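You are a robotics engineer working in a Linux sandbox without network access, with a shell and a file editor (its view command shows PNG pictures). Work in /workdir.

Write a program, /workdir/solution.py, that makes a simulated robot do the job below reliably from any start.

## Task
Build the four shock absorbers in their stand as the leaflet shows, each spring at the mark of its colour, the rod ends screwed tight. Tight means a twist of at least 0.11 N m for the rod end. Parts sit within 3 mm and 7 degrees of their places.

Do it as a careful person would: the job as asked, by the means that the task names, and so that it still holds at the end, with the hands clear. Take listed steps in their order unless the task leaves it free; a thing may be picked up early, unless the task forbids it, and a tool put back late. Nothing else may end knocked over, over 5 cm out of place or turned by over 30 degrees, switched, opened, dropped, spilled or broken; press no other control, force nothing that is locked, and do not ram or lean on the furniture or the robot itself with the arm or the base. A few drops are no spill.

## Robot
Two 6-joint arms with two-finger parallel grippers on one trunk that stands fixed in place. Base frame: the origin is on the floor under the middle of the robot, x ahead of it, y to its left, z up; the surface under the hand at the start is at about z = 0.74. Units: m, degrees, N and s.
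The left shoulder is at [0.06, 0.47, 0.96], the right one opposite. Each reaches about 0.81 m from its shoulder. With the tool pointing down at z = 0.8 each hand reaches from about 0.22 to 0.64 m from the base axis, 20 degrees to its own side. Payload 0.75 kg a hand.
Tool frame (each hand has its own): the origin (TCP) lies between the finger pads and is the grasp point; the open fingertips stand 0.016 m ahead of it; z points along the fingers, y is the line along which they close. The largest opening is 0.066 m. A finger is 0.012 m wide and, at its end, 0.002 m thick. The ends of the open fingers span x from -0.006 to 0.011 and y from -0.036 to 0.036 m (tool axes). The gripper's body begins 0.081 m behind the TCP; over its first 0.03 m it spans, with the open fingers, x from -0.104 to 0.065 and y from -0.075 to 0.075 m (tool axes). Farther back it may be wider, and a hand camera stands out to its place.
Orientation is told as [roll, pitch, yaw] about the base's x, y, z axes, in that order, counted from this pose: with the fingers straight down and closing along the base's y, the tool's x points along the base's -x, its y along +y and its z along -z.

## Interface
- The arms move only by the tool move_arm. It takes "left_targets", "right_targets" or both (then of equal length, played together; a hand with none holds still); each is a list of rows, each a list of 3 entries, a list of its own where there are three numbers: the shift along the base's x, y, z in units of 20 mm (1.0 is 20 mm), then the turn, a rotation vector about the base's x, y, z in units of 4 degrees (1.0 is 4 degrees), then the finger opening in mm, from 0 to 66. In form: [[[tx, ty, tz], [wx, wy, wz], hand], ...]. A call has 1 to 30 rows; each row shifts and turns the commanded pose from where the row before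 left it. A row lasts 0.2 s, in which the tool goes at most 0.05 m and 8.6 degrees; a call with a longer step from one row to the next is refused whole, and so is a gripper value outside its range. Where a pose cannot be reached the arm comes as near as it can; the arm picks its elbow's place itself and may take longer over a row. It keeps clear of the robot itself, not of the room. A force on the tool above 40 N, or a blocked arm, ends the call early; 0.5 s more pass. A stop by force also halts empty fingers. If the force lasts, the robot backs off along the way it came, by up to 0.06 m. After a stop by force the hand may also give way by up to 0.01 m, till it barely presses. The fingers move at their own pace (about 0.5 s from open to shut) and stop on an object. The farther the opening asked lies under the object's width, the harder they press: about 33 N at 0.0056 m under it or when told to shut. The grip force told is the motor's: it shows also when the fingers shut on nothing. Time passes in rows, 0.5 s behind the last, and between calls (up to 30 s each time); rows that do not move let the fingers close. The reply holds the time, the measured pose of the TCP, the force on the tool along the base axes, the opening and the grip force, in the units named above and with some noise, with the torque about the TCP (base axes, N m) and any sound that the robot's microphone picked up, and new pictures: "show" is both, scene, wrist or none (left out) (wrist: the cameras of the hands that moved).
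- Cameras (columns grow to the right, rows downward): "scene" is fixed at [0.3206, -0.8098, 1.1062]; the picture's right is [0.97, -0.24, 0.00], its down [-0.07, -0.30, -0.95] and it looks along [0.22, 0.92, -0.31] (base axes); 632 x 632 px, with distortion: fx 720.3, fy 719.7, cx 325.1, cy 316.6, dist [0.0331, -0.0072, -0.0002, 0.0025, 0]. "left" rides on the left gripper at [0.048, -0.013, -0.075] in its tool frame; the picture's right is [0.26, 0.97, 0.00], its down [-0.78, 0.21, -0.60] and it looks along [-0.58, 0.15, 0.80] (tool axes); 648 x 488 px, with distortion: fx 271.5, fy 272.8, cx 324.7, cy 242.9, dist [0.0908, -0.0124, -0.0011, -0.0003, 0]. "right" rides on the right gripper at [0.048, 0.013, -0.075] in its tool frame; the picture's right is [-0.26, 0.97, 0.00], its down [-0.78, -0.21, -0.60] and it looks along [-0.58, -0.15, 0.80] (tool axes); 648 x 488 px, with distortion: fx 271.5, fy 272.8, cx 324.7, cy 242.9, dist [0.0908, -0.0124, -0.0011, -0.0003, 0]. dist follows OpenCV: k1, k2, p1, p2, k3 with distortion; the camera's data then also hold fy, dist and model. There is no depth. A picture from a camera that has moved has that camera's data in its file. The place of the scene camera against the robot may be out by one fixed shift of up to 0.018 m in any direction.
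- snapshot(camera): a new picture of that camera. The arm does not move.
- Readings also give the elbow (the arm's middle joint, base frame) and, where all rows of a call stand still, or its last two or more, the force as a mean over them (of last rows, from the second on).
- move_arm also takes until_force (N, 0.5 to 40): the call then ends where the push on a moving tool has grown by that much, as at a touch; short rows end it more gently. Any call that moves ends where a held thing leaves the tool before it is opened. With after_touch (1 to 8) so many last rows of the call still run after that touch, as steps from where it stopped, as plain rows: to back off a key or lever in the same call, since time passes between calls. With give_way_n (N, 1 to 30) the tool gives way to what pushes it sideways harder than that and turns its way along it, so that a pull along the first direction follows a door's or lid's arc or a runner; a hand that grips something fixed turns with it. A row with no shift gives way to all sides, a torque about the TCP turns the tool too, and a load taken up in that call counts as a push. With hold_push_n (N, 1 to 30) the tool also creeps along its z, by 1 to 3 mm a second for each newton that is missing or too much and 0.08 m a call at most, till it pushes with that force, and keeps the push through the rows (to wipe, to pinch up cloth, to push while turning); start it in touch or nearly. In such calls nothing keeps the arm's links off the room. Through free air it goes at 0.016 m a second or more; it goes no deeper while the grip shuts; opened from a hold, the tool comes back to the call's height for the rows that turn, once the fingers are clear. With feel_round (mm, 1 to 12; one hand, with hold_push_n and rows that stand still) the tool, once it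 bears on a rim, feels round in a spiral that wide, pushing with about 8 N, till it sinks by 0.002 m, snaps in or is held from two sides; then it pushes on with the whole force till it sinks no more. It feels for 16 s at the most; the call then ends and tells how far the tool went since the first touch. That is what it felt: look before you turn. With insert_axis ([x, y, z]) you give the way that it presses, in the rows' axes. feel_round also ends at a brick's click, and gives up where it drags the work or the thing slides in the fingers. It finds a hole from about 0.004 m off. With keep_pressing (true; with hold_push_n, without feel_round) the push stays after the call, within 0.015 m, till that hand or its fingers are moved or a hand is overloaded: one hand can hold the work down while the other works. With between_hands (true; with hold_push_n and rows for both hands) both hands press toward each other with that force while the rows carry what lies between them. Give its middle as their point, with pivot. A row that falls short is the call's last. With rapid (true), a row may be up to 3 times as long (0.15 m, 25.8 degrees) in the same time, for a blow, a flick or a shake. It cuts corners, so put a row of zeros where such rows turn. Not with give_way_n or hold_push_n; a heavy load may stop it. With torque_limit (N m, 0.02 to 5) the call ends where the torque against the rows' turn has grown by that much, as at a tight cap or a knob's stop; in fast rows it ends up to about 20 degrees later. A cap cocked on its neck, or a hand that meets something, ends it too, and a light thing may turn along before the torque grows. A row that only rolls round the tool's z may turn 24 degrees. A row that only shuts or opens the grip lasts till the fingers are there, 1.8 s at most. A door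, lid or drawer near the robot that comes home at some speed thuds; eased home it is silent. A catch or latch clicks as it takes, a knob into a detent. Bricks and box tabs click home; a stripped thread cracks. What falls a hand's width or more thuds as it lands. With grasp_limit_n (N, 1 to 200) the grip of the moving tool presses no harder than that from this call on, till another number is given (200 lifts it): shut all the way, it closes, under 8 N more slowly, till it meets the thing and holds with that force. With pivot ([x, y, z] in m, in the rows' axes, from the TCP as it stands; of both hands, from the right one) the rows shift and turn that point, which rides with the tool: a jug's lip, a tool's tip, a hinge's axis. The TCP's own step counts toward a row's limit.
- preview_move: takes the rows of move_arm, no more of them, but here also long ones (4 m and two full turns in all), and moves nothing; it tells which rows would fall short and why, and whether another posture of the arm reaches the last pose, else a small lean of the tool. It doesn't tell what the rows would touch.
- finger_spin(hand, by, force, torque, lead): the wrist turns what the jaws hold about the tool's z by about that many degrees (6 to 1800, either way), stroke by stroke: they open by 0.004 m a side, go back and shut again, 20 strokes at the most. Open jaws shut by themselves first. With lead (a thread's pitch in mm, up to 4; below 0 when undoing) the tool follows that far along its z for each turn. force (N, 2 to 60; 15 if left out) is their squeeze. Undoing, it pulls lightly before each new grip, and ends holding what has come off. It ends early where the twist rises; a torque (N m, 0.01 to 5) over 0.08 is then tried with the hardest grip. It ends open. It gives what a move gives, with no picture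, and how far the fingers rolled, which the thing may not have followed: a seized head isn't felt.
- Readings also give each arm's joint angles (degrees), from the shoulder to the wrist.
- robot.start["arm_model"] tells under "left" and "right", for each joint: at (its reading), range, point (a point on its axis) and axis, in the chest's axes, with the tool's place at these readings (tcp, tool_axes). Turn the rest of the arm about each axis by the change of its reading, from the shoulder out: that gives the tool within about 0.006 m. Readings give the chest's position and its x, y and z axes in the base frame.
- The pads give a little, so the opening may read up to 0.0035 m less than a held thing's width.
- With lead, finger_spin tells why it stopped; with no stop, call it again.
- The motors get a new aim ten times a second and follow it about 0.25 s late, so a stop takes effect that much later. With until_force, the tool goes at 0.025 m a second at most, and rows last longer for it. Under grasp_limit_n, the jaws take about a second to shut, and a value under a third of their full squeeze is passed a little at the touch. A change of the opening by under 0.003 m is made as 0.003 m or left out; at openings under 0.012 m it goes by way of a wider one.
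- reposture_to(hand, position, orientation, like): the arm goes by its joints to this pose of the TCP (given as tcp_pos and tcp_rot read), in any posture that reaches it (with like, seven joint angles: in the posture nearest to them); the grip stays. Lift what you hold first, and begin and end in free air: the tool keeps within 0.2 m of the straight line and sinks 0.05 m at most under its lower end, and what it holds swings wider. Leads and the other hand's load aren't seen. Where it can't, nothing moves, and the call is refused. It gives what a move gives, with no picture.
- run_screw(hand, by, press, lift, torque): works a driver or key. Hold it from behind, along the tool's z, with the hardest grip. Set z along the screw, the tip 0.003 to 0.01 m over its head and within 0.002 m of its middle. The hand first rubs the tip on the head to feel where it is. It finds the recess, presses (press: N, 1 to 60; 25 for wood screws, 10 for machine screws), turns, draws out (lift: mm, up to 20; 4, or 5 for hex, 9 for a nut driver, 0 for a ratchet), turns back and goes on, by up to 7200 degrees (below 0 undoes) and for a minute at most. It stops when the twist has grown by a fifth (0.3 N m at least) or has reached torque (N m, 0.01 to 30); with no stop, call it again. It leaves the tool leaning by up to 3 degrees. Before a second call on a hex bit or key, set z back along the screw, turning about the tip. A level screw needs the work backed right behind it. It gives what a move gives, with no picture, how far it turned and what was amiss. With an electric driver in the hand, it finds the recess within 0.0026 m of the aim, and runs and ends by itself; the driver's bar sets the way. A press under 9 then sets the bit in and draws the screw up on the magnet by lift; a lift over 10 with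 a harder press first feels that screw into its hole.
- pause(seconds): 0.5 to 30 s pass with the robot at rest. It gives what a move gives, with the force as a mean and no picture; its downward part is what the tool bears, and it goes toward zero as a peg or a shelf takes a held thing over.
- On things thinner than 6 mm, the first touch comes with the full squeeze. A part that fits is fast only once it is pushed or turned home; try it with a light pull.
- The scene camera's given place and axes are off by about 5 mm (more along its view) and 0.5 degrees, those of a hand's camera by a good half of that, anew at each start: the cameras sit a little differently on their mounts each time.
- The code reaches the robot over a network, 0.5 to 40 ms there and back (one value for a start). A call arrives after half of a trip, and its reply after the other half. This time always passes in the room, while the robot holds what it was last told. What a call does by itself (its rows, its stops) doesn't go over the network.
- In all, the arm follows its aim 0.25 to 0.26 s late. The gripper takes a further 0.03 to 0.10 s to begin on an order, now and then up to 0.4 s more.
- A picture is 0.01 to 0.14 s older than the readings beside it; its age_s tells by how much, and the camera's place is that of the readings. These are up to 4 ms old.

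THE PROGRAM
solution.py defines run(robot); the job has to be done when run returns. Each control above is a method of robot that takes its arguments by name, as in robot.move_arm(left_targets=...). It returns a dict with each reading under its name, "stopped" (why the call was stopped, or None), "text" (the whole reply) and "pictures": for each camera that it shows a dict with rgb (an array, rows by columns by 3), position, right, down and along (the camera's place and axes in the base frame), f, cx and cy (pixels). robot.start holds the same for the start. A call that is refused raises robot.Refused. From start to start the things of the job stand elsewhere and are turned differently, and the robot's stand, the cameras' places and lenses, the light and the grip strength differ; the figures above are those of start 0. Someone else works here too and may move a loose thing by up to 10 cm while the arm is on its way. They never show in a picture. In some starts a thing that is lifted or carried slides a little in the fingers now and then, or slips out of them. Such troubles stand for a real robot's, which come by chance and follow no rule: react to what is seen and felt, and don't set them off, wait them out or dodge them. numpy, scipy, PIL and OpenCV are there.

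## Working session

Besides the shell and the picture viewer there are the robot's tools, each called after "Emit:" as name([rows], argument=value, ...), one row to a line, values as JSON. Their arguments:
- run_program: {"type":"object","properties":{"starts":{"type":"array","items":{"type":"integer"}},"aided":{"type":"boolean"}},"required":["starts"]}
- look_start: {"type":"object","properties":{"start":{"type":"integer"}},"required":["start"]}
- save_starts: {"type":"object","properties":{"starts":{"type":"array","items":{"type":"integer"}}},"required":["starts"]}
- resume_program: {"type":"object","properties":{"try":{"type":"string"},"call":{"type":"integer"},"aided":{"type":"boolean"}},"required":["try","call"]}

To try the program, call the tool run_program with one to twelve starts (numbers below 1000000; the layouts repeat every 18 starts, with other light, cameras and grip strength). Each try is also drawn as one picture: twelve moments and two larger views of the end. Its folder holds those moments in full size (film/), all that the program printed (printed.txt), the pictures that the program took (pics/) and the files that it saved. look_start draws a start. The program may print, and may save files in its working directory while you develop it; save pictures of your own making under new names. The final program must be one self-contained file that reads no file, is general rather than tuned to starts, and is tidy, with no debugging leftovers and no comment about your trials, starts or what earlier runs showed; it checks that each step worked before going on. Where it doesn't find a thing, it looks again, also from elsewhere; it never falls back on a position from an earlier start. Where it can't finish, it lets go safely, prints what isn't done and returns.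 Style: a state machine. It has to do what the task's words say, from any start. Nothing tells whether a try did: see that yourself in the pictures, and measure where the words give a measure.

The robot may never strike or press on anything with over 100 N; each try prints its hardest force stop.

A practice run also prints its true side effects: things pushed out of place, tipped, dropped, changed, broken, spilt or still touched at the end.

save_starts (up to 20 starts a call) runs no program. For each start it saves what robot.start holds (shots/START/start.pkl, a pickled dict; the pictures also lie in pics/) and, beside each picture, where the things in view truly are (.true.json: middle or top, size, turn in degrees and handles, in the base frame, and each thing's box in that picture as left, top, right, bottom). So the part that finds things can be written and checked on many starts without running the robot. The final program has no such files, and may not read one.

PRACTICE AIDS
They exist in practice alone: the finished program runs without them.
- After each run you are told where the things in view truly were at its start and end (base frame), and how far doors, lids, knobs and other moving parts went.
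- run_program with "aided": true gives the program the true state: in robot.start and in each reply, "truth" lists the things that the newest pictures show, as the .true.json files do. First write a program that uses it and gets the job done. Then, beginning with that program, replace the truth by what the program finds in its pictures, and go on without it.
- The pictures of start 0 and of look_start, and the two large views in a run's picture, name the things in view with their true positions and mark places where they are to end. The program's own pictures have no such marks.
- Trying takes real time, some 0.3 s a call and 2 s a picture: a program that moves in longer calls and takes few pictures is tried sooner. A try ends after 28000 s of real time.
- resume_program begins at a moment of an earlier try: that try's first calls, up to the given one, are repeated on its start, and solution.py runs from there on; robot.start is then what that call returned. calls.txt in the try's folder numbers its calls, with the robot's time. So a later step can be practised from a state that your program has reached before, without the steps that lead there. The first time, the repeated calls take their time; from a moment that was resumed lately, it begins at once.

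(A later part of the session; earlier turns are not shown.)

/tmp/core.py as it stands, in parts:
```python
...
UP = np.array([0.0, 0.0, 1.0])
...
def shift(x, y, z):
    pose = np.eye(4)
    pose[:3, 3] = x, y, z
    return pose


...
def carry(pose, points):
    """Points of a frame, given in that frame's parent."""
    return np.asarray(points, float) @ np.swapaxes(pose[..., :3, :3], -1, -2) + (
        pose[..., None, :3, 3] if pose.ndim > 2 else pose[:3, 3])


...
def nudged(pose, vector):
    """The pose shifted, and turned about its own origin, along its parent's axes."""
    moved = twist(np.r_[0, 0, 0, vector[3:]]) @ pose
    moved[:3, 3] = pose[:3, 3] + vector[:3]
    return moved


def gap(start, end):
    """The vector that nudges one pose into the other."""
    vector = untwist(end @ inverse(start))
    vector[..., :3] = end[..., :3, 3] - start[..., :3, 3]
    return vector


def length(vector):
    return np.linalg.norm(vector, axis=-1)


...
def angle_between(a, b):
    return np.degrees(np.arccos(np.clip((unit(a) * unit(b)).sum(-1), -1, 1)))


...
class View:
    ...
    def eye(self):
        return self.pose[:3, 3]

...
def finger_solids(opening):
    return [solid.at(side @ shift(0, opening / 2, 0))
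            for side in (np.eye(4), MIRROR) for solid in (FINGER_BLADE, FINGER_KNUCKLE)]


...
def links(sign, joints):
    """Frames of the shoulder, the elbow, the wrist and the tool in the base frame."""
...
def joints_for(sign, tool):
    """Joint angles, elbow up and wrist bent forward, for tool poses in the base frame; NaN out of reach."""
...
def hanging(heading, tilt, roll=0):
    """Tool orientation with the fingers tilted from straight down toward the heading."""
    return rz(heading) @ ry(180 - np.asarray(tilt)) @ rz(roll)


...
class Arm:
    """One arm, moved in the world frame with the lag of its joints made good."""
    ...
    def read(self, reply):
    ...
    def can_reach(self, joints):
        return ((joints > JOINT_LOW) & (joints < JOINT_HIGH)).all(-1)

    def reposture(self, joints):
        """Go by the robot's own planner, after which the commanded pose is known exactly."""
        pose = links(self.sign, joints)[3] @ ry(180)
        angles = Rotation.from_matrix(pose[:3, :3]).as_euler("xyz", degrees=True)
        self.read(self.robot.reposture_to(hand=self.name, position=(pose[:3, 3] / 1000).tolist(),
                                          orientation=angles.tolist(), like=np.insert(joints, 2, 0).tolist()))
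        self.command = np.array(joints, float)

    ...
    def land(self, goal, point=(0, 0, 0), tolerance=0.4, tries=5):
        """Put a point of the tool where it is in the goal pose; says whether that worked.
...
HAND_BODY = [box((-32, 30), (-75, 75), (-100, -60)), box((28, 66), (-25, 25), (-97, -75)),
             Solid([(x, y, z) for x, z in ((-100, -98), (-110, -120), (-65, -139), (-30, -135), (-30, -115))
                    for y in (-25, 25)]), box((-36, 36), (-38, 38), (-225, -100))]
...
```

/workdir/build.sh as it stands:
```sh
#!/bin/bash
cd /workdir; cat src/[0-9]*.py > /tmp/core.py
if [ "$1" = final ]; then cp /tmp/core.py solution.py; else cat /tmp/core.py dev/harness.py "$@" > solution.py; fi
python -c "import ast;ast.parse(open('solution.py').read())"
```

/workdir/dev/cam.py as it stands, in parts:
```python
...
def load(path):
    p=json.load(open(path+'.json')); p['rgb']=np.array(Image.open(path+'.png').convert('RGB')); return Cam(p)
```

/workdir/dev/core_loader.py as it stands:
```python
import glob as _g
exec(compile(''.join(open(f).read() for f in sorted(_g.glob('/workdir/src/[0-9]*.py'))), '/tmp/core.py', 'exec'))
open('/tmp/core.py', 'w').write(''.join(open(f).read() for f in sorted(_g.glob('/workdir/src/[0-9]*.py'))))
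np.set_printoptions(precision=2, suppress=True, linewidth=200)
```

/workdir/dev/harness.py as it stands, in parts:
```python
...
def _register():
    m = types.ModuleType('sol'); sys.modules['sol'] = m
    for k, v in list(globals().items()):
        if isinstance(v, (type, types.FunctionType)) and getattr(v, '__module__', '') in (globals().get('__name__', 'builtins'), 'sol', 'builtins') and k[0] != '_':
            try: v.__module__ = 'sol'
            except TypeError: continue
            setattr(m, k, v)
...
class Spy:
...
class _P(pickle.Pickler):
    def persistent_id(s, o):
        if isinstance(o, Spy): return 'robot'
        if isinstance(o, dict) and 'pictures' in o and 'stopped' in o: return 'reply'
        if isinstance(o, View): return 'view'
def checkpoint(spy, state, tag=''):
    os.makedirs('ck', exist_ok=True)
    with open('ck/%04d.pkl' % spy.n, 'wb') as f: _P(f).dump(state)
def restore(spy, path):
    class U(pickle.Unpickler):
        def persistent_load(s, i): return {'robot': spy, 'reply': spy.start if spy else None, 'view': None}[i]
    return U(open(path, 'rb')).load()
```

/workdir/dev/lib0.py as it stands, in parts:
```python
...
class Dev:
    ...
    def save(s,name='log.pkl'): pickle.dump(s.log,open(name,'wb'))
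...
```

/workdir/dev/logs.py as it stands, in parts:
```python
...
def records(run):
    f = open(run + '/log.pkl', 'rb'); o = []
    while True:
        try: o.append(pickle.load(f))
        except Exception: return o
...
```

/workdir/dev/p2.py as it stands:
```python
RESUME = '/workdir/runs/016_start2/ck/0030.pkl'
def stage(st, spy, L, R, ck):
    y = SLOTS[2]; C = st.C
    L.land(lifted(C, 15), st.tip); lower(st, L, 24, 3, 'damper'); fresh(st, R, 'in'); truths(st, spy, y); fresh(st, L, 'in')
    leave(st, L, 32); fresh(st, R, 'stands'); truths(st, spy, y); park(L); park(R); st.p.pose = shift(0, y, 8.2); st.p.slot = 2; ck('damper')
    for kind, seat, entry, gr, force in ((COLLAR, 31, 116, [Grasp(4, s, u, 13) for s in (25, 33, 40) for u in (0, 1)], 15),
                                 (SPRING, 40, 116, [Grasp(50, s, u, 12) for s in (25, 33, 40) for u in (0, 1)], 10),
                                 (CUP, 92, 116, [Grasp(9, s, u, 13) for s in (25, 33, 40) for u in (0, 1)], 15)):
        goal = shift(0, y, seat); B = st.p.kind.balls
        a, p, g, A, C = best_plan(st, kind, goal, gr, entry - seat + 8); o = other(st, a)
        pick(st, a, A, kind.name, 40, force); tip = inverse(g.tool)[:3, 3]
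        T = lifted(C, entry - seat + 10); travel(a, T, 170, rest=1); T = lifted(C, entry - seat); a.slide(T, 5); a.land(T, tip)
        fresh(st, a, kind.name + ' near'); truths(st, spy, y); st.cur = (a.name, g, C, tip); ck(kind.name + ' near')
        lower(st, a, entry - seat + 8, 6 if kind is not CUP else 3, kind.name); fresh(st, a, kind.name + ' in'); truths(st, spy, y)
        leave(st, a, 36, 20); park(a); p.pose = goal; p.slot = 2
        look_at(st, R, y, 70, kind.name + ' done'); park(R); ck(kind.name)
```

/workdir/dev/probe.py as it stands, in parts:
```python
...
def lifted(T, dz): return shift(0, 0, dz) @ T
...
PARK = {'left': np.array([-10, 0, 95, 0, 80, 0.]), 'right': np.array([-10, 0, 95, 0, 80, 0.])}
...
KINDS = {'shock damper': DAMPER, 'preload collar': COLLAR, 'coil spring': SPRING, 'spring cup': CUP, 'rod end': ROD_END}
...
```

```bash
cd /workdir; cat runs/017_start2/calls.txt | cut -c1-150 | head -70; cat runs/017_start2/printed.txt; ls runs/017_start2 runs/017_start2/ck runs/016_start2/ck
```

```text
1 1.6 s reposture_to
2 3.7 s reposture_to
3 7.7 s move_arm
4 11.2 s move_arm
5 16.2 s move_arm
6 18.4 s move_arm
7 23.4 s move_arm
8 27.9 s move_arm
9 31.8 s move_arm
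10 35.4 s move_arm
11 40.3 s move_arm
12 42.6 s move_arm
13 47.5 s move_arm
14 52.0 s move_arm
15 55.8 s move_arm
16 57.4 s move_arm
17 59.1 s move_arm
18 60.9 s move_arm
19 62.6 s move_arm
20 63.8 s move_arm
21 64.7 s move_arm
22 66.9 s move_arm
23 70.9 s move_arm
24 75.2 s move_arm
25 76.0 s move_arm
26 77.9 s move_arm
27 79.6 s move_arm
28 81.4 s move_arm
29 82.1 s move_arm
30 82.9 s move_arm
31 84.7 s move_arm
32 86.5 s move_arm
33 88.2 s move_arm
34 90.0 s move_arm
35 91.2 s move_arm
36 92.3 s move_arm
37 93.5 s move_arm
38 94.6 s move_arm
39 95.8 s move_arm
40 97.0 s move_arm
41 98.1 s move_arm
42 98.9 s move_arm
43 99.6 s move_arm
44 100.6 s move_arm
45 101.5 s move_arm
46 103.3 s move_arm
47 105.1 s move_arm
48 105.8 s move_arm
49 109.6 s move_arm
50 113.4 s move_arm
  shortfalls 0.3 0.3 0.3 1.0 0.7 3.6 6.6 went 14.4
  truth damper [ 0.6 24.  62. ] t0 y-90.0 [ 10. 115.];
  truth damper [ 0.6 24.  62. ] t0 y-90.0 [ 10. 115.];
CK damper 20
Traceback (most recent call last):
  File "solution.py", line 924, in run
    try: stage(st, spy, st.arms['left'], st.arms['right'], ck)
         ~~~~~^^^^^^^^^^^^^^^^^^^^^^^^^^^^^^^^^^^^^^^^^^^^^^^^
  File "solution.py", line 974, in stage
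    a, p, g, A, C = best_plan(st, kind, goal, gr, entry - seat + 8); o = other(st, a)
                    ~~~~~~~~~^^^^^^^^^^^^^^^^^^^^^^^^^^^^^^^^^^^^^^
  File "solution.py", line 962, in best_plan
    (c, g, A, C), a, p = min(O, key=lambda o: o[0][0]); print(kind.name, a.name, '%.1f' % c, g.slant, g.camera_above, p.middle); return a, p, g, A, C
                         ~~~^^^^^^^^^^^^^^^^^^^^^^^^^^
ValueError: min() iterable argument is empty

CK end 20
runs/016_start2/ck:
0014.pkl
0022.pkl
0030.pkl
0095.pkl

runs/017_start2:
calls.txt
ck
film
film.png
log.pkl
pics
printed.txt
solution.py

runs/017_start2/ck:
0020.pkl
```

View /workdir/start0/pics/000_scene.png

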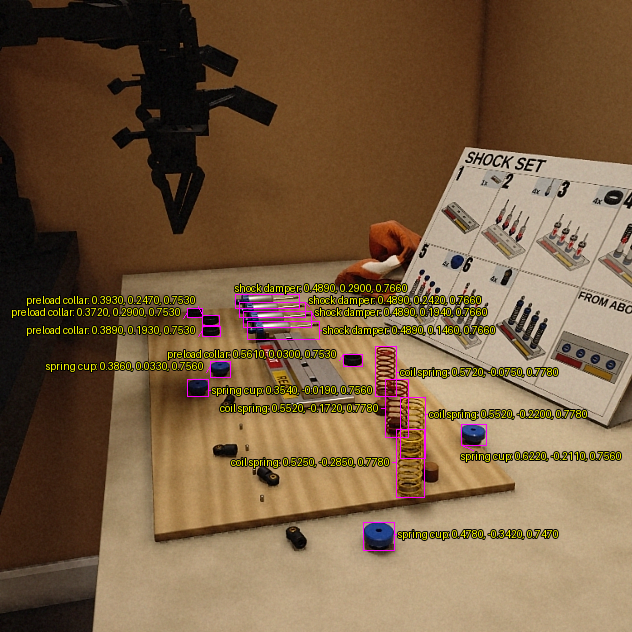

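```bash
cd /workdir; python - <<'E'
s=open('dev/harness.py').read()
s=s.replace("        if isinstance(o, View): return 'view'\n","        if isinstance(o, View): return 'view'\n        if isinstance(o, Kind): return 'kind:' + o.name\n")
s=s.replace("        def persistent_load(s, i): return {","        def persistent_load(s, i):\n            if i.startswith('kind:'): return [k for k in globals().values() if isinstance(k, Kind) and k.name == i[5:]][0]\n            return {")
s=s.replace("    return U(open(path, 'rb')).load()","    if spy: spy.n = int(os.path.basename(path)[:4])\n    return U(open(path, 'rb')).load()")
open('dev/harness.py','w').write(s)
s=open('dev/p2.py').read()
s=s.replace("/016_start2/ck/0030.pkl","/017_start2/ck/0050.pkl")
a=s.index("    L.land(lifted(C, 15)"); b=s.index("    for kind, seat")
s=s[:a]+"    for p in st.parts: p.kind = {k.name: k for k in KINDS.values()}[p.kind.name]\n    st.p.pose = shift(0, y, 9.5)\n"+s[b:]
open('dev/p2.py','w').write(s)
E
cp runs/017_start2/ck/0020.pkl runs/017_start2/ck/0050.pkl; ./build.sh dev/probe.py dev/p2.py
```

```text
(no output)
```

Emit:
resume_program(try="017_start2", call=50, aided=true)

```text
start 2: the program ran to its end; ended at 286 s after 100 calls; force stops 1, the hardest at 40 N; side effects: none; picture: runs/018_start2/film.png
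truly, at the start (base frame, m): shock damper middle [0.439, 0.146, 0.766], turned -90.0 degrees; preload collar middle [0.308, 0.012, 0.753], turned 11.0 degrees; coil spring middle [0.515, -0.042, 0.778], turned -107.0 degrees; spring cup middle [0.327, -0.094, 0.756], turned 4.0 degrees; shock damper middle [0.439, 0.194, 0.766], turned -90.0 degrees; preload collar middle [0.327, 0.116, 0.753], turned 14.0 degrees; coil spring middle [0.523, -0.102, 0.778], turned 124.0 degrees; spring cup middle [0.33, -0.135, 0.756], turned 120.0 degrees; shock damper middle [0.439, 0.242, 0.766], turned -90.0 degrees; preload collar middle [0.358, 0.246, 0.753], turned -42.0 degrees; coil spring middle [0.462, -0.21, 0.778], turned -129.0 degrees; spring cup middle [0.384, -0.225, 0.756], turned 57.0 degrees; shock damper middle [0.439, 0.29, 0.766], turned -90.0 degrees; preload collar middle [0.291, 0.271, 0.753], turned 79.0 degrees; coil spring middle [0.455, -0.314, 0.769], turned 5.0 degrees; spring cup middle [0.562, -0.314, 0.747], turned -42.0 degrees
truly, at the end (base frame, m): shock damper middle [0.437, 0.035, 0.811], turned -90.0 degrees; preload collar middle [0.308, 0.012, 0.753], turned 11.0 degrees; coil spring middle [0.515, -0.042, 0.778], turned -107.0 degrees; spring cup middle [0.327, -0.094, 0.756], turned 4.0 degrees; shock damper middle [0.439, 0.194, 0.766], turned -90.0 degrees; preload collar middle [0.327, 0.116, 0.753], turned 14.0 degrees; coil spring middle [0.523, -0.102, 0.778], turned 124.0 degrees; spring cup middle [0.33, -0.135, 0.756], turned 120.0 degrees; shock damper middle [0.439, 0.242, 0.766], turned -90.0 degrees; preload collar middle [0.358, 0.246, 0.753], turned -42.0 degrees; coil spring middle [0.462, -0.21, 0.778], turned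 -129.0 degrees; spring cup middle [0.384, -0.225, 0.756], turned 57.0 degrees; shock damper middle [0.439, 0.29, 0.766], turned -90.0 degrees; preload collar middle [0.291, 0.271, 0.753], turned 79.0 degrees; coil spring middle [0.455, -0.314, 0.769], turned 5.0 degrees; spring cup middle [0.562, -0.314, 0.747], turned -42.0 degrees
 tilt 0 yaw 4.0 [right hand out of reach, approached as far as the arm can: row 8 (row 8: the arm is stretched; short by 0.003 m and 1.0 degrees)]
down t=202 n=97 r p=[ -0.35 -49.64  67.12] err=[-78.4    4.3    4.39 -16.96  -4.63  23.82] w=40.0 f=0.0
grip t=205 n=98 r p=[ -1.5  -51.03  62.91] w=0.0 f=0.0
shut t=206 n=99 r p=[ -1.5  -51.03  62.81] err=[-79.56   2.91   0.08 -17.01  -4.51  23.98] w=0.0 f=0.1 | spring [ 78.6 -53.   29. ] tilt 0 yaw -107.0
up t=211 n=100 r p=[  3.66 -39.19 156.65] w=0.0 f=0.1 | spring [ 78.6 -53.   29. ] tilt 0 yaw -107.0
  truth damper [ 0.6 24.  62. ] t0 y-90.0 [ 10. 115.];
CK spring near 109
  shortfalls -4.9 -5.2 -4.7 -4.6 -4.9 -4.7 -4.1 -4.2 -4.5 -2.3 -3.9 -3.0 -0.1 0.4 went 83.6
  truth damper [ 0.6 24.  62. ] t0 y-90.0 [ 10. 115.];
  sight spring done True [ 2.98 -2.2   0.04  0.28  0.11  0.19]
  truth damper [ 0.6 24.  62. ] t0 y-90.0 [ 10. 115.];
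CK spring 133
cup left 3.6 33 1 [-109.4 -105.     7. ]
hover t=265 n=134 l p=[ -9.99 -15.69 171.28] err=[ 96.62  78.91 108.77   1.56  -8.58  -1.95] w=39.4 f=0.1 | cup [-109.4 -105.     7. ] tilt 0 yaw 4.0 [left hand out of reach, approached as far as the arm can: row 16 (row 16: the arm would meet the robot's body; short by 0.035 m and 4.0 degrees)]
down t=277 n=142 l p=[-48.72 -11.8  106.81] err=[57.89 82.79 89.31  3.56 -7.25 -0.56] w=39.6 f=0.0
grip t=280 n=143 l p=[-49.55 -10.07 102.89] w=0.0 f=0.1
shut t=281 n=144 l p=[-49.75 -10.07 102.69] err=[56.86 84.53 85.18  4.06 -7.35 -0.72] w=0.0 f=0.0 | cup [-109.4 -105.     7. ] tilt 0 yaw 4.0
up t=282 n=145 l p=[-52.92  -5.73 145.83] w=0.0 f=0.1 | cup [-109.4 -105.     7. ] tilt 0 yaw 4.0 [left hand out of reach, approached as far as the arm can: row 3 (row 3: the arm would meet the robot's body; short by 0.038 m and 1.0 degrees)]
, line 565, in land
    self.follow([joints - way * RUN_UP * share for share in (1, 1, 0.4, 0.1, 0)], rest=1, gain=0.7 if attempt else 0.9)
    ~~~~~~~~~~~^^^^^^^^^^^^^^^^^^^^^^^^^^^^^^^^^^^^^^^^^^^^^^^^^^^^^^^^^^^^^^^^^^^^^^^^^^^^^^^^^^^^^^^^^^^^^^^^^^^^^^^^
  File "solution.py", line 505, in follow
    self.play(np.array(commands), rest, picture, **options)
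    ~~~~~~~~~^^^^^^^^^^^^^^^^^^^^^^^^^^^^^^^^^^^^^^^^^^^^^^
  File "solution.py", line 528, in play
    raise Blocked(self.reply["stopped"])
sol.Blocked: stopped in row 2 (left hand): the force on the tool passed its limit at 40 N (the readings are from after the stop) (hand on the other arm); the commanded pose is now the measured one

CK end 150
```

```bash
cd /workdir; cut -c1-330 runs/018_start2/printed.txt | head -30
```

```text
collar right 3.3 33 1 [-109.4  105.     4.5]
hover t=124 n=52 r p=[-119.58  100.86   58.61] err=[-0.85  1.24  1.11  0.25 -0.21  0.2 ] w=40.0 f=0.0 | collar [-109.4  105.     4. ] tilt 0 yaw 14.0
down t=132 n=59 r p=[-120.69  100.     50.42] err=[-1.96  0.39 37.92  0.16 -0.03  0.42] w=40.0 f=0.1 [right hand out of reach, approached as far as the arm can: row 1 (row 1: the arm would meet the robot's body; short by 0.002 m and 0.0 degrees)]
grip t=134 n=60 r p=[-119.98  101.65   51.29] w=0.0 f=19.4
shut t=135 n=61 r p=[-119.98  101.65   51.29] err=[-1.26  2.03 38.78  0.69 -0.33  0.56] w=0.0 f=20.2 | collar [-109.4  105.     4. ] tilt 0 yaw 14.0
up t=137 n=62 r p=[-118.18  103.61  126.48] w=0.0 f=19.3 | collar [-109.4  105.     4. ] tilt 0 yaw 14.0
  truth damper [ 0.6 24.  62. ] t0 y-90.0 [ 10. 115.];
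CK collar near 70
  shortfalls 1.9 2.1 0.4 2.4 3.2 6.0 went 30.0
  truth damper [ 0.6 24.  62. ] t0 y-90.0 [ 10. 115.];
  sight collar done True [-14.51  -0.94  -4.77  -0.17  -1.44  -0.23]
  truth damper [ 0.6 24.  62. ] t0 y-90.0 [ 10. 115.];
CK collar 87
spring right 0.5 25 0 [ 78.6 -53.   29. ]
hover t=178 n=88 r p=[-208.6    29.14  275.14] err=[-286.66   83.08  167.4   -62.03  -17.8   100.5 ] w=40.0 f=0.0 | spring [-109.4 -105.     7. ] tilt 0 yaw 4.0 [right hand out of reach, approached as far as the arm can: row 8 (row 8: the arm is stretched; short by 0.003 m and 1.0 degrees)]
down t=202 n=97 r p=[ -0.35 -49.64  67.12] err=[-78.4    4.3    4.39 -16.96  -4.63  23.82] w=40.0 f=0.0
grip t=205 n=98 r p=[ -1.5  -51.03  62.91] w=0.0 f=0.0
shut t=206 n=99 r p=[ -1.5  -51.03  62.81] err=[-79.56   2.91   0.08 -17.01  -4.51  23.98] w=0.0 f=0.1 | spring [ 78.6 -53.   29. ] tilt 0 yaw -107.0
up t=211 n=100 r p=[  3.66 -39.19 156.65] w=0.0 f=0.1 | spring [ 78.6 -53.   29. ] tilt 0 yaw -107.0
  truth damper [ 0.6 24.  62. ] t0 y-90.0 [ 10. 115.];
CK spring near 109
  shortfalls -4.9 -5.2 -4.7 -4.6 -4.9 -4.7 -4.1 -4.2 -4.5 -2.3 -3.9 -3.0 -0.1 0.4 went 83.6
  truth damper [ 0.6 24.  62. ] t0 y-90.0 [ 10. 115.];
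  sight spring done True [ 2.98 -2.2   0.04  0.28  0.11  0.19]
  truth damper [ 0.6 24.  62. ] t0 y-90.0 [ 10. 115.];
CK spring 133
cup left 3.6 33 1 [-109.4 -105.     7. ]
hover t=265 n=134 l p=[ -9.99 -15.69 171.28] err=[ 96.62  78.91 108.77   1.56  -8.58  -1.95] w=39.4 f=0.1 | cup [-109.4 -105.     7. ] tilt 0 yaw 4.0 [left hand out of reach, approached as far as the arm can: row 16 (row 16: the arm would meet the robot's body; short by 0.035 m and 4.0 degrees)]
down t=277 n=142 l p=[-48.72 -11.8  106.81] err=[57.89 82.79 89.31  3.56 -7.25 -0.56] w=39.6 f=0.0
grip t=280 n=143 l p=[-49.55 -10.07 102.89] w=0.0 f=0.1
```

View /workdir/runs/018_start2/film.png

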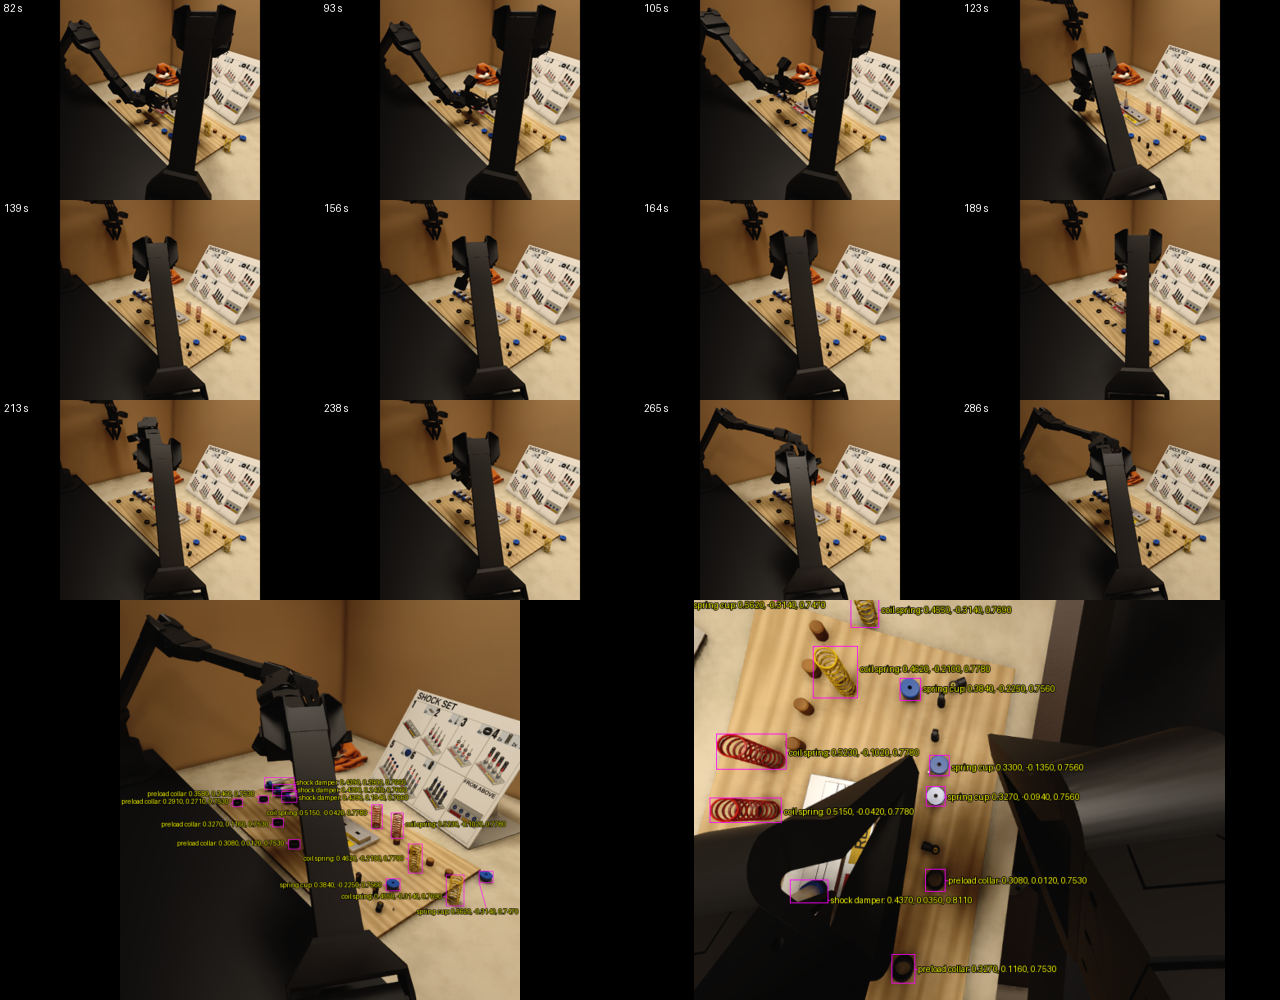

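```bash
cd /workdir; python - <<'E'
import pickle
s=pickle.load(open('shots/2/start.pkl','rb'))
print([k for k in s]); 
import json
print(json.dumps(s['arm_model']['right'])[:1500])
E
grep -n "preview" -r runs/*/calls.txt | head -3; python - <<'E'
exec(open('/workdir/dev/logs.py').read())
for r in records('/workdir/runs/018_start2')[:12]:
    if r['kind']=='call' and r['n'] in (53,54): print(r['rep']['text'][:900]); print(list(r['rep']))
E
```

```text
['stopped', 'text', 'clock', 'left_tcp_pos', 'left_tcp_rot', 'left_ft_force', 'left_moment', 'left_grip_width', 'left_gripper_force', 'left_joint angles', 'left_elbow', 'right_tcp_pos', 'right_tcp_rot', 'right_ft_force', 'right_moment', 'right_grip_width', 'right_gripper_force', 'right_joint angles', 'right_elbow', 'chest position', 'chest axes', 'pictures', 'arm_model']
{"at": [57.11, 43.37, 0.0, 34.47, 0.02, 103.21, 56.84], "range": [[-175.0, 175.0], [-104.0, 70.0], [0.0, 0.0], [2.0, 178.0], [-175.0, 175.0], [-105.0, 126.0], [-175.0, 175.0]], "point": [[0.06, -0.47, -0.0481], [0.06, -0.47, 0.0], [0.06, -0.47, 0.0], [0.1954, -0.2607, 0.1772], [0.3016, -0.0965, 0.2193], [0.3547, -0.0144, 0.2404], [0.3536, -0.016, 0.1356]], "axis": [[0.0, 0.0, 1.0], [-0.8397, 0.5431, 0.0], [0.0, 0.0, 0.0], [-0.8397, 0.5431, 0.0], [0.5309, 0.8208, 0.2106], [-0.8397, 0.543, 0.0004], [-0.0103, -0.0153, -0.9998]], "slides": [false, false, false, false, false, false, false], "tcp": [0.3527, -0.0175, 0.0407], "tool_axes": [[-0.9999, -0.0038, 0.0096], [-0.004, 0.9999, -0.0152], [-0.0095, -0.0153, -0.9998]]}
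clock: 125.3
left_tcp_pos: [0.429, 0.5357, 1.037]
left_tcp_rot: [0.0, -5.0, 10.1]
left_ft_force: [6.4, 0.7, 0.2]
left_moment: [0.12, -0.11, 0.01]
left_grip_width: 0.0316
left_gripper_force: 0.0
left_joint angles: [-10.1, -0.2, 0.0, 94.9, 0.0, 80.3, -0.1]
left_elbow: [0.1171, 0.48, 1.2599]
right_tcp_pos: [0.3114, 0.1156, 0.8015]
right_tcp_rot: [-4.4, 33.2, -153.6]
right_ft_force: [0.7, 1.7, 5.1]
right_moment: [-0.14, 0.12, -0.15]
right_grip_width: 0.04
right_gripper_force: 0.1
right_joint angles: [72.9, 52.8, 0.0, 62.0, -30.8, 42.1, -115.9]
right_elbow: [0.141, -0.2071, 1.0939]
right hand out of reach, approached as far as the arm can: row 2 (row 2: the arm would meet the robot's body; short by 0.008 m and 0.0 degrees)
right joints allow a turn about the tool's z of: [290.0, -60.0]
chest position: [-0.0, 0.0, 0.9601]
chest axes: [[1.0, 0.0, 0.0], [0.0, 1.0, 0.0], [0.0, 0.0, 1.0]]
['stopped', 'text', 'clock', 'left_tcp_pos', 'left_tcp_rot', 'left_ft_force', 'left_moment', 'left_grip_width', 'left_gripper_force', 'left_joint angles', 'left_elbow', 'right_tcp_pos', 'right_tcp_rot', 'right_ft_force', 'right_moment', 'right_grip_width', 'right_gripper_force', 'right_joint angles', 'right_elbow', 'right hand out of reach, approached as far as the arm can', "right joints allow a turn about the tool's z of", 'chest position', 'chest axes', 'truth', 'pictures']
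clock: 126.1
left_tcp_pos: [0.429, 0.5357, 1.037]
left_tcp_rot: [0.0, -5.0, 10.1]
left_ft_force: [5.1, -0.2, 0.1]
left_moment: [0.08, -0.08, 0.03]
left_grip_width: 0.0316
left_gripper_force: 0.1
left_joint angles: [-10.1, -0.2, 0.0, 94.9, 0.0, 80.3, -0.1]
left_elbow: [0.1171, 0.48, 1.2599]
right_tcp_pos: [0.3112, 0.1142, 0.799]
right_tcp_rot: [-4.4, 33.1, -153.7]
right_ft_force: [3.0, 6.3, 4.6]
right_moment: [-0.43, 0.62, -0.13]
right_grip_width: 0.04
right_gripper_force: 0.1
right_joint angles: [72.9, 52.8, 0.0, 62.4, -31.1, 41.9, -115.5]
right_elbow: [0.141, -0.2071, 1.0939]
right hand out of reach, approached as far as the arm can: row 1 (row 1: the arm would meet the robot's body; short by 0.007 m and 1.0 degrees)
right joints allow a turn about the tool's z of: [10.0, -60.0]
chest position: [-0.0, 0.0, 0.9601]
chest axes: [[1.0, 0.0, 0.0], [0.0, 1.0, 0.0], [0.0, 0.0, 1.0]]
['stopped', 'text', 'clock', 'left_tcp_pos', 'left_tcp_rot', 'left_ft_force', 'left_moment', 'left_grip_width', 'left_gripper_force', 'left_joint angles', 'left_elbow', 'right_tcp_pos', 'right_tcp_rot', 'right_ft_force', 'right_moment', 'right_grip_width', 'right_gripper_force', 'right_joint angles', 'right_elbow', 'right hand out of reach, approached as far as the arm can', "right joints allow a turn about the tool's z of", 'chest position', 'chest axes', 'truth', 'pictures']
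```

```bash
cd /workdir; python - <<'E'
from PIL import Image
import numpy as np
ims=[(255*(np.array(Image.open(f'shots/{k}/pics/000_scene.png').convert('RGB'))/255.)**0.5).astype('u1') for k in (2,3,5,10)]
ims=[np.array(Image.fromarray(i).resize((500,500))) for i in ims]
Image.fromarray(np.vstack([np.hstack(ims[:2]),np.hstack(ims[2:])])).save('/tmp/a.png')
E
```

```text
(no output)
```

View /tmp/a.png

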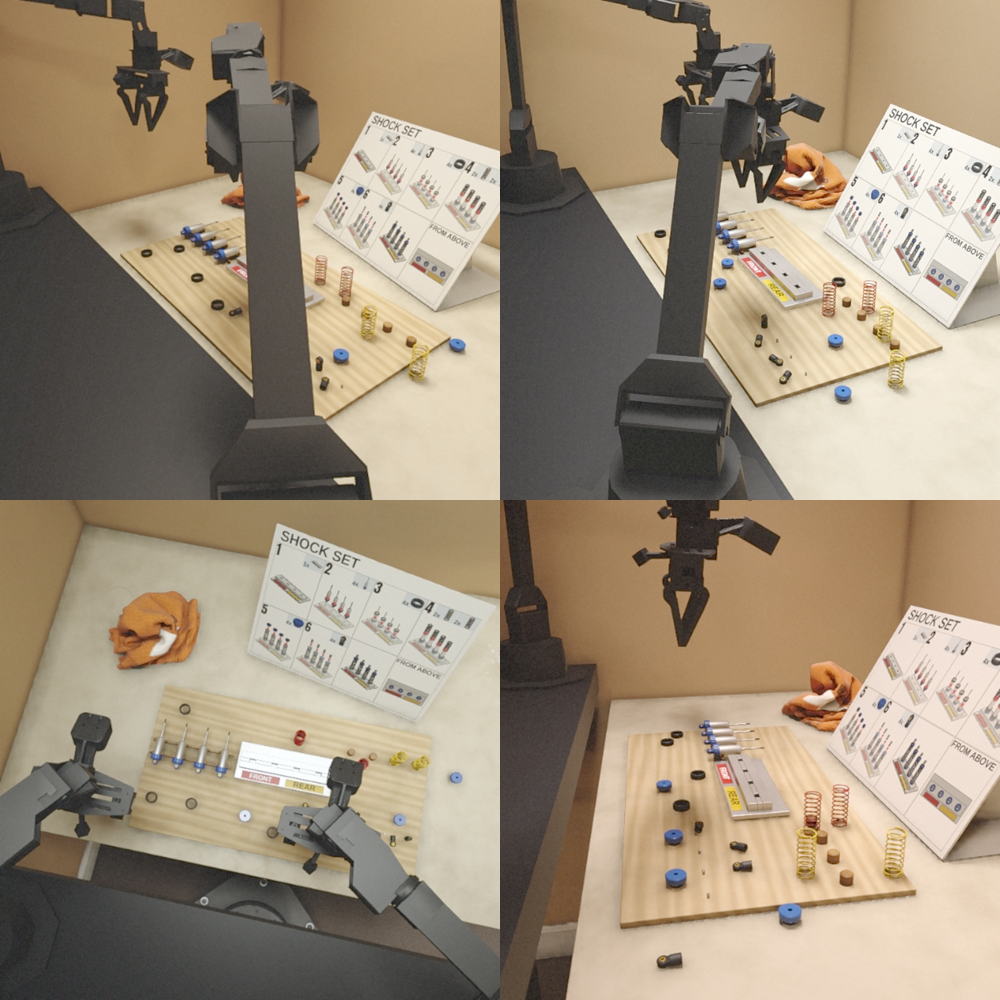

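```bash
cd /workdir; cat > dev/p6.py <<'E'
def run(robot):
    _register(); spy = Spy(robot); a = Arm(spy, 'right', np.eye(4)); l = Arm(spy, 'left', np.eye(4))
    l.reposture(PARK['left']); a.reposture(np.array([45, 10, 90, 0, 80, 0.]))
    T0 = links(1, a.command)[3]; out = []; rng = np.random.default_rng(0); n = 0
    def rows(P):
        return [[(s[:3] / 20).tolist(), (s[3:] / 4).tolist(), 66] for s in gap(P[:-1], P[1:])]
    while n < 70:
        R = hanging(rng.uniform(-20, 100), rng.choice([0, 20, 40, 60, 75]), rng.uniform(-180, 180)); z = rng.choice([765, 790, 830, 870])
        A = shift(420, rng.uniform(-330, 0), z) @ R; B = shift(-400, 0, 0) @ A
        path = joints_for(1, np.array([nudged(A, gap(A, B) * t) for t in np.linspace(0, .6, 10)]))
        if not a.can_reach(path).all() or abs(np.diff(path, axis=0)).max() > 25: continue
        P = links(1, np.linspace(a.command, path[0], 12))[3]
        P = np.concatenate([P, [B]])
        try: r = spy.preview_move(right_targets=rows(P))
        except robot.Refused as e: print('ref', e); n += 1; continue
        out.append((A, B, r['text'])); n += 1
        if n < 4: print(r)
    pickle.dump(out, open('prev.pkl', 'wb'))
E
./build.sh dev/probe.py dev/p6.py
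```

```text
(no output)
```

Emit:
run_program(starts=[2], aided=true)

```text
start 2: the program ran to its end; ended at 7 s after 72 calls; force stops 0; side effects: none; picture: runs/019_start2/film.png
truly, at the start (base frame, m): shock damper middle [0.439, 0.146, 0.766], turned -90.0 degrees; preload collar middle [0.308, 0.012, 0.753], turned 11.0 degrees; coil spring middle [0.515, -0.042, 0.778], turned -107.0 degrees; spring cup middle [0.327, -0.094, 0.756], turned 4.0 degrees; shock damper middle [0.439, 0.194, 0.766], turned -90.0 degrees; preload collar middle [0.327, 0.116, 0.753], turned 14.0 degrees; coil spring middle [0.523, -0.102, 0.778], turned 124.0 degrees; spring cup middle [0.33, -0.135, 0.756], turned 120.0 degrees; shock damper middle [0.439, 0.242, 0.766], turned -90.0 degrees; preload collar middle [0.358, 0.246, 0.753], turned -42.0 degrees; coil spring middle [0.462, -0.21, 0.778], turned -129.0 degrees; spring cup middle [0.384, -0.225, 0.756], turned 57.0 degrees; shock damper middle [0.439, 0.29, 0.766], turned -90.0 degrees; preload collar middle [0.291, 0.271, 0.753], turned 79.0 degrees; coil spring middle [0.455, -0.314, 0.769], turned 5.0 degrees; spring cup middle [0.562, -0.314, 0.747], turned -42.0 degrees
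truly, at the end (base frame, m): shock damper middle [0.439, 0.146, 0.766], turned -90.0 degrees; preload collar middle [0.308, 0.012, 0.753], turned 11.0 degrees; coil spring middle [0.515, -0.042, 0.778], turned -107.0 degrees; spring cup middle [0.327, -0.094, 0.756], turned 4.0 degrees; shock damper middle [0.439, 0.194, 0.766], turned -90.0 degrees; preload collar middle [0.327, 0.116, 0.753], turned 14.0 degrees; coil spring middle [0.523, -0.102, 0.778], turned 124.0 degrees; spring cup middle [0.33, -0.135, 0.756], turned 120.0 degrees; shock damper middle [0.439, 0.242, 0.766], turned -90.0 degrees; preload collar middle [0.358, 0.246, 0.753], turned -42.0 degrees; coil spring middle [0.462, -0.21, 0.778], turned -129.0 degrees; spring cup middle [0.384, -0.225, 0.756], turned 57.0 degrees; shock damper middle [0.439, 0.29, 0.766], turned -90.0 degrees; preload collar middle [0.291, 0.271, 0.753], turned 79.0 degrees; coil spring middle [0.455, -0.314, 0.769], turned 5.0 degrees; spring cup middle [0.562, -0.314, 0.747], turned -42.0 degrees
ld fall short': "row 12 (row 12: the arm would meet the robot's body; short by 0.184 m and 0.0 degrees; no clear posture reaches the last pose from here)", 'truth': [{'name': 'shock damper', 'centre': [0.439, 0.146, 0.766], 'size': [0.024, 0.024, 0.105], 'yaw': -90.0, 'tilt': 90, 'foot_top_z': [0.754, 0.778]}, {'name': 'preload collar', 'centre': [0.308, 0.012, 0.753], 'size': [0.024, 0.024, 0.009], 'yaw': 11.0, 'tilt': 0, 'foot_top_z': [0.749, 0.758]}, {'name': 'coil spring', 'centre': [0.515, -0.042, 0.778], 'size': [0.023, 0.023, 0.058], 'yaw': -107.0, 'tilt': 0, 'foot_top_z': [0.749, 0.807]}, {'name': 'spring cup', 'centre': [0.327, -0.094, 0.756], 'size': [0.023, 0.023, 0.014], 'yaw': 4.0, 'tilt': 0, 'foot_top_z': [0.749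, 0.763]}, {'name': 'shock damper', 'centre': [0.439, 0.194, 0.766], 'size': [0.024, 0.024, 0.105], 'yaw': -90.0, 'tilt': 90, 'foot_top_z': [0.754, 0.778]}, {'name': 'preload collar', 'centre': [0.327, 0.116, 0.753], 'size': [0.024, 0.024, 0.009], 'yaw': 14.0, 'tilt': 0, 'foot_top_z': [0.749, 0.758]}, {'name': 'coil spring', 'centre': [0.523, -0.102, 0.778], 'size': [0.023, 0.023, 0.058], 'yaw': 124.0, 'tilt': 0, 'foot_top_z': [0.749, 0.807]}, {'name': 'spring cup', 'centre': [0.33, -0.135, 0.756], 'size': [0.023, 0.023, 0.014], 'yaw': 120.0, 'tilt': 0, 'foot_top_z': [0.749, 0.763]}, {'name': 'shock damper', 'centre': [0.439, 0.242, 0.766], 'size': [0.024, 0.024, 0.105], 'yaw': -90.0, 'tilt': 90, 'foot_top_z': [0.754, 0.778]}, {'name': 'preload collar', 'centre': [0.358, 0.246, 0.753], 'size': [0.024, 0.024, 0.009], 'yaw': -42.0, 'tilt': 0, 'foot_top_z': [0.749, 0.758]}, {'name': 'coil spring', 'centre': [0.462, -0.21, 0.778], 'size': [0.023, 0.023, 0.058], 'yaw': -129.0, 'tilt': 0, 'foot_top_z': [0.749, 0.807]}, {'name': 'spring cup', 'centre': [0.384, -0.225, 0.756], 'size': [0.023, 0.023, 0.014], 'yaw': 57.0, 'tilt': 0, 'foot_top_z': [0.749, 0.763]}, {'name': 'shock damper', 'centre': [0.439, 0.29, 0.766], 'size': [0.024, 0.024, 0.105], 'yaw': -90.0, 'tilt': 90, 'foot_top_z': [0.754, 0.778]}, {'name': 'preload collar', 'centre': [0.291, 0.271, 0.753], 'size': [0.024, 0.024, 0.009], 'yaw': 79.0, 'tilt': 0, 'foot_top_z': [0.749, 0.758]}, {'name': 'coil spring', 'centre': [0.455, -0.314, 0.769], 'size': [0.023, 0.023, 0.058], 'yaw': 5.0, 'tilt': 0, 'foot_top_z': [0.74, 0.798]}, {'name': 'spring cup', 'centre': [0.562, -0.314, 0.747], 'size': [0.023, 0.023, 0.014], 'yaw': -42.0, 'tilt': 0, 'foot_top_z': [0.74, 0.754]}], 'pictures': {}}
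```

```bash
cd /workdir; cat > dev/an7.py <<'E'
exec(open('/workdir/dev/logs.py').read()); import re
np.set_printoptions(precision=1, suppress=True, linewidth=200)
O=pickle.load(open('runs/019_start2/prev.pkl','rb')); print(O[0][2][:400])
D=[]
for A,B,t in O:
    m=re.search(r"row (\d+): the arm would meet the robot's body; short by ([\d.]+) m",t)
    if not m or m.group(1)!='12': print('??',t[:200]); continue
    T=shift(float(m.group(2))*1000,0,0)@B; D.append(T)
own=np.vstack([s.corners for s in HAND_BODY+finger_solids(66)])
def dense(s):
    h=ConvexHull(s.corners); P=s.corners[h.simplices]; w=np.array([(i,j,8-i-j) for i in range(9) for j in range(9-i)])/8
    return np.einsum('wk,fkd->fwd',w,P).reshape(-1,3)
S=[dense(s) for s in HAND_BODY+finger_solids(66)]
from scipy.optimize import least_squares
def dist(T,X,Z):
    o=[]
    for p in S:
        c=carry(T,p); d=np.c_[c[:,0]-X,c[:,2]-Z]; o.append((length(np.maximum(d,0))+np.minimum(d.max(1),0)).min())
    return np.array(o)
r=least_squares(lambda v:[dist(T,v[0],v[1]).min()-v[2] for T in D],[160,833,20],loss='soft_l1',f_scale=3); print(r.x)
for T,e in sorted(zip(D,r.fun),key=lambda a:a[1]): print('%.0f'%e,dist(T,*r.x[:2]).argmin(),T[:3,3],'tilt %.0f'%angle_between(T[:3,2],-UP),joints_for(1,T).round())
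E
python dev/an7.py
```

```text
right hand would fall short: row 12 (row 12: joint 4 at its end (1 is at the shoulder); short by 0.132 m and 1.0 degrees; no clear posture reaches the last pose from here; it does with the tool turned by [-10.0, -4.0, -10.0] degrees about the base axes)
?? right hand would fall short: row 12 (row 12: joint 4 at its end (1 is at the shoulder); short by 0.132 m and 1.0 degrees; no clear posture reaches the last pose from here; it does with the tool turned
?? every row is in reach
?? every row is in reach
?? every row is in reach
?? every row is in reach
?? every row is in reach
?? every row is in reach
?? every row is in reach
?? every row is in reach
?? right hand would fall short: row 12 (row 12: joint 6 at its end (1 is at the shoulder); short by 0.084 m and 0.0 degrees; another posture of the arm reaches the last pose)
?? every row is in reach
?? every row is in reach
?? right hand would fall short: row 12 (row 12: joint 6 at its end (1 is at the shoulder); short by 0.032 m and 0.0 degrees; another posture of the arm reaches the last pose)
?? every row is in reach
?? every row is in reach
[226.  875.4 -47.6]
-26 2 [ 268.  -108.9  765. ] tilt 75 [ 42.  48. 134. 140.  77.  49.]
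-17 3 [ 376.  -138.5  765. ] tilt 75 [  59.   48.  129. -150.   72.   31.]
-14 0 [ 242.  -255.6  790. ] tilt 60 [ 18.  32. 160. 127.  67. -84.]
-12 0 [ 234.  -310.4  765. ] tilt 60 [ -4.  38. 151.  88.  59. -59.]
-11 3 [336. -24. 765.] tilt 60 [  73.   45.  107. -113.   45. -163.]
-10 0 [ 233. -308.  765.] tilt 20 [ 28.  12. 153.  72.  19. -10.]
-10 3 [ 345.  -265.6  765. ] tilt 60 [  51.   37.  150. -149.   66. -114.]
-9 3 [ 349.  -266.9  765. ] tilt 60 [  63.   37.  136. -101.   58. -159.]
-9 1 [278.   -7.8 790. ] tilt 40 [ 76.  36. 104. -69.  32. 104.]
-6 3 [ 332.  -320.6  830. ] tilt 75 [  67.   32.  146.  -98.   75. -140.]
-6 1 [250.  -69.6 765. ] tilt 75 [  50.   48.  130.  145.   74. -104.]
-5 0 [213.  -45.2 790. ] tilt 20 [  71.   26.  113.   -3.   21. -105.]
-5 0 [ 212.  -107.3  790. ] tilt 20 [  68.   19.  126.   -6.   15. -107.]
-5 0 [ 244.  -306.8  765. ] tilt 20 [ 27.  12. 151.  69.  19.  77.]
-3 0 [ 241.  -116.4  765. ] tilt 0 [ 63.  30. 109.  -0.  41. 141.]
-3 0 [ 235.  -280.4  765. ] tilt 0 [ 47.  14. 141.   0.  25. -97.]
-3 0 [244.  -48.9 765. ] tilt 0 [ 66.  38.  93.  -0.  49. 126.]
-3 0 [ 221. -120.  765.] tilt 0 [  65.   28.  112.    0.   40. -131.]
-2 2 [234.  -95.2 830. ] tilt 60 [ 50.  22. 140. 134.  46.  29.]
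-2 7 [ 238.  -189.2  790. ] tilt 20 [ 69.  18. 129. -36.  35. 116.]
-2 5 [ 240.  -144.1  790. ] tilt 20 [ 61.  17. 131.   0.  13.  27.]
-1 1 [ 250. -272.  765.] tilt 40 [ 22.  22. 154. 114.  38. -91.]
-1 3 [336.  -19.1 830. ] tilt 75 [  77.   44.  105. -107.   62.   40.]
-1 2 [ 339.  -100.6  790. ] tilt 60 [  63.   34.  130. -146.   45.   72.]
0 2 [ 326.  -199.6  830. ] tilt 60 [ 72.  27. 127. -80.  61.   2.]
0 5 [ 242.  -136.5  790. ] tilt 0 [ 61.  24. 113.  -0.  43.  -3.]
1 0 [ 268.  -208.1  830. ] tilt 75 [ 23.  33. 153. 126.  78. -19.]
1 2 [281.  -40.6 790. ] tilt 75 [ 46.  45. 121. 130.  65.  71.]
1 5 [249.  -22.8 830. ] tilt 40 [ 81.  31. 102. -56.  47.  89.]
1 3 [344.  -93.6 830. ] tilt 75 [ 76.  41. 110. -96.  70. -44.]
1 6 [ 247.  -144.5  790. ] tilt 20 [  68.   19.  126.  -36.   25. -114.]
2 7 [245.  -77.2 790. ] tilt 20 [ 61.  25. 116.  21.  23. 107.]
2 6 [ 222.  -116.8  830. ] tilt 0 [ 65.  20. 110.  -0.  50. 162.]
2 6 [217. -80. 830.] tilt 0 [ 68.  25. 102.   0.  54. 110.]
2 4 [ 226.  -245.5  830. ] tilt 20 [ 46.  -3. 147.  31.  21. -69.]
2 4 [ 204.  -190.5  830. ] tilt 0 [ 63.   9. 127.   0.  44. -93.]
2 6 [ 230. -282.  830.] tilt 20 [ 48.  -8. 154.  -3.  14. 130.]
3 4 [212.   -1.7 830. ] tilt 0 [ 72.  36.  81.   0.  63. -70.]
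3 6 [ 214.  -158.4  830. ] tilt 20 [ 64.   6. 135.  -1.  19.  85.]
3 4 [203.  -76.7 830. ] tilt 0 [ 70.  24. 102.   0.  53. -88.]
3 6 [ 192.  -291.2  830. ] tilt 0 [  54.   -5.  146.    0.   39. -132.]
3 6 [224.  -53.8 830. ] tilt 40 [ 58.  20. 123.  80.  25.  62.]
3 4 [ 206.  -193.7  830. ] tilt 0 [ 62.   9. 127.   0.  44. -91.]
3 4 [ 192.  -145.9  830. ] tilt 0 [  68.   14.  119.    0.   47. -107.]
3 6 [202.  -10.6 830. ] tilt 0 [  73.   34.   85.   -0.   61. -127.]
3 4 [ 217.  -127.3  830. ] tilt 20 [ 76.  18. 117. -28.  46.  71.]
4 6 [232.  -22.4 830. ] tilt 20 [ 75.  27. 100. -22.  40. 136.]
4 4 [238.  -98.1 830. ] tilt 20 [ 74.  23. 108. -26.  50.  20.]
4 6 [ 226.  -200.7  790. ] tilt 20 [ 49.  13. 138.  45.  22. 150.]
4 7 [237.   -8.6 790. ] tilt 0 [ 69.  41.  82.   0.  58. 160.]
4 6 [ 218.  -227.6  830. ] tilt 40 [ 83.  10. 142. -62.  47. 148.]
4 4 [224.  -45.2 790. ] tilt 0 [ 69.  34.  93.   0.  52. -87.]
7 4 [195.  -55.9 870. ] tilt 40 [ 88.  19. 114. -56.  47.  24.]
7 2 [ 324.  -276.4  765. ] tilt 20 [ 47.  20. 134. -48.  24. -94.]
20 4 [ 142.  -328.4  870. ] tilt 20 [ 84. -29. 159. -26.  49. -49.]
```

```bash
cd /workdir; python - <<'E'
s=open('dev/an7.py').read()
s=s[:s.index('def dist')].replace("print(O[0][2][:400])","").replace("print('??',t[:200]); ","")+'''
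def dist(T,X,Z,Z0):
    o=[]
    for p in S:
        c=carry(T,p); d=np.c_[c[:,0]-X,np.maximum(c[:,2]-Z,Z0-c[:,2])]; o.append((length(np.maximum(d,0))+np.minimum(d.max(1),0)).min())
    return np.array(o)
for m in (10,20,30):
  r=least_squares(lambda v:[dist(T,*v).min()-m for T in D],[160,833,790],loss='soft_l1',f_scale=3); print(m,r.x,r.cost)
  if m==20: R=r
r=R
print(*['%.0f/%d'%(e,dist(T,*r.x).argmin()) for T,e in sorted(zip(D,r.fun),key=lambda a:a[1])])
'''
exec(s)
E
```

```text
10 [165.2 831.4 774.4] 676.7906986240753
20 [221.8 799.5 838.6] 122.56630143297282
30 [148.4 813.9 785.5] 842.9202638578613
-0/7 -0/5 -0/4 -0/1 -0/5 -0/3 -0/7 -0/6 -0/6 -0/7 -0/6 -0/3 -0/4 -0/3 -0/4 -0/6 -0/3 -0/6 -0/6 -0/2 -0/4 -0/2 -0/6 -0/2 -0/4 -0/2 -0/4 -0/6 -0/3 -0/7 -0/5 -0/7 -0/7 -0/0 -0/6 -0/0 -0/3 -0/4 -0/6 -0/4 0/3 0/2 0/3 1/4 1/4 1/4 1/4 1/4 1/4 1/6 1/6 1/4 2/2 15/4 29/4
```

```bash
cd /workdir; python - <<'E'
s=open('dev/an7.py').read()
s=s[:s.index('def dist')].replace("print(O[0][2][:400])","").replace("print('??',t[:200]); ","")+'''
def dist(T,X,Z,Z0):
    o=[]
    for p in S:
        c=carry(T,p); d=np.c_[c[:,0]-X,np.maximum(c[:,2]-Z,Z0-c[:,2])]; o.append((length(np.maximum(d,0))+np.minimum(d.max(1),0)).min())
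    return np.array(o)
r=least_squares(lambda v:[dist(T,*v[:3]).min()-v[3] for T in D],[165,833,790,10],bounds=([100,820,700,0],[230,880,815,60]),loss='soft_l1',f_scale=3); print(r.x,r.cost)
print(*['%.0f/%d'%(e,dist(T,*r.x[:3]).argmin()) for T,e in sorted(zip(D,r.fun),key=lambda a:a[1])])
for T in D:
    if dist(T,*r.x[:3]).min()-r.x[3]>8: print(T[:3,3],joints_for(1,T).round(),dist(T,*r.x[:3]))
'''
exec(s)
E
```

```text
[173.9 839.8 772.2   0. ] 581.2387035324786
-17/3 -17/3 -17/1 -16/3 -15/3 -14/3 -13/0 -11/0 -10/0 -10/0 -9/3 -9/0 -8/1 -7/3 -6/7 -6/0 -5/0 -5/0 -4/0 -3/0 -3/0 -3/0 -2/5 -1/1 -1/4 -0/5 0/4 1/6 1/7 1/4 1/4 1/6 2/6 2/4 2/4 2/4 2/6 2/5 2/2 2/6 2/1 2/0 2/6 3/4 3/2 4/2 4/5 4/6 4/2 4/4 5/6 5/2 5/2 7/6 8/4
[ 142.  -328.4  870. ] [ 84. -29. 159. -26.  49. -49.] [ 63.1 103.8  89.2 106.7   8.4  56.4  21.4  73.7]
```

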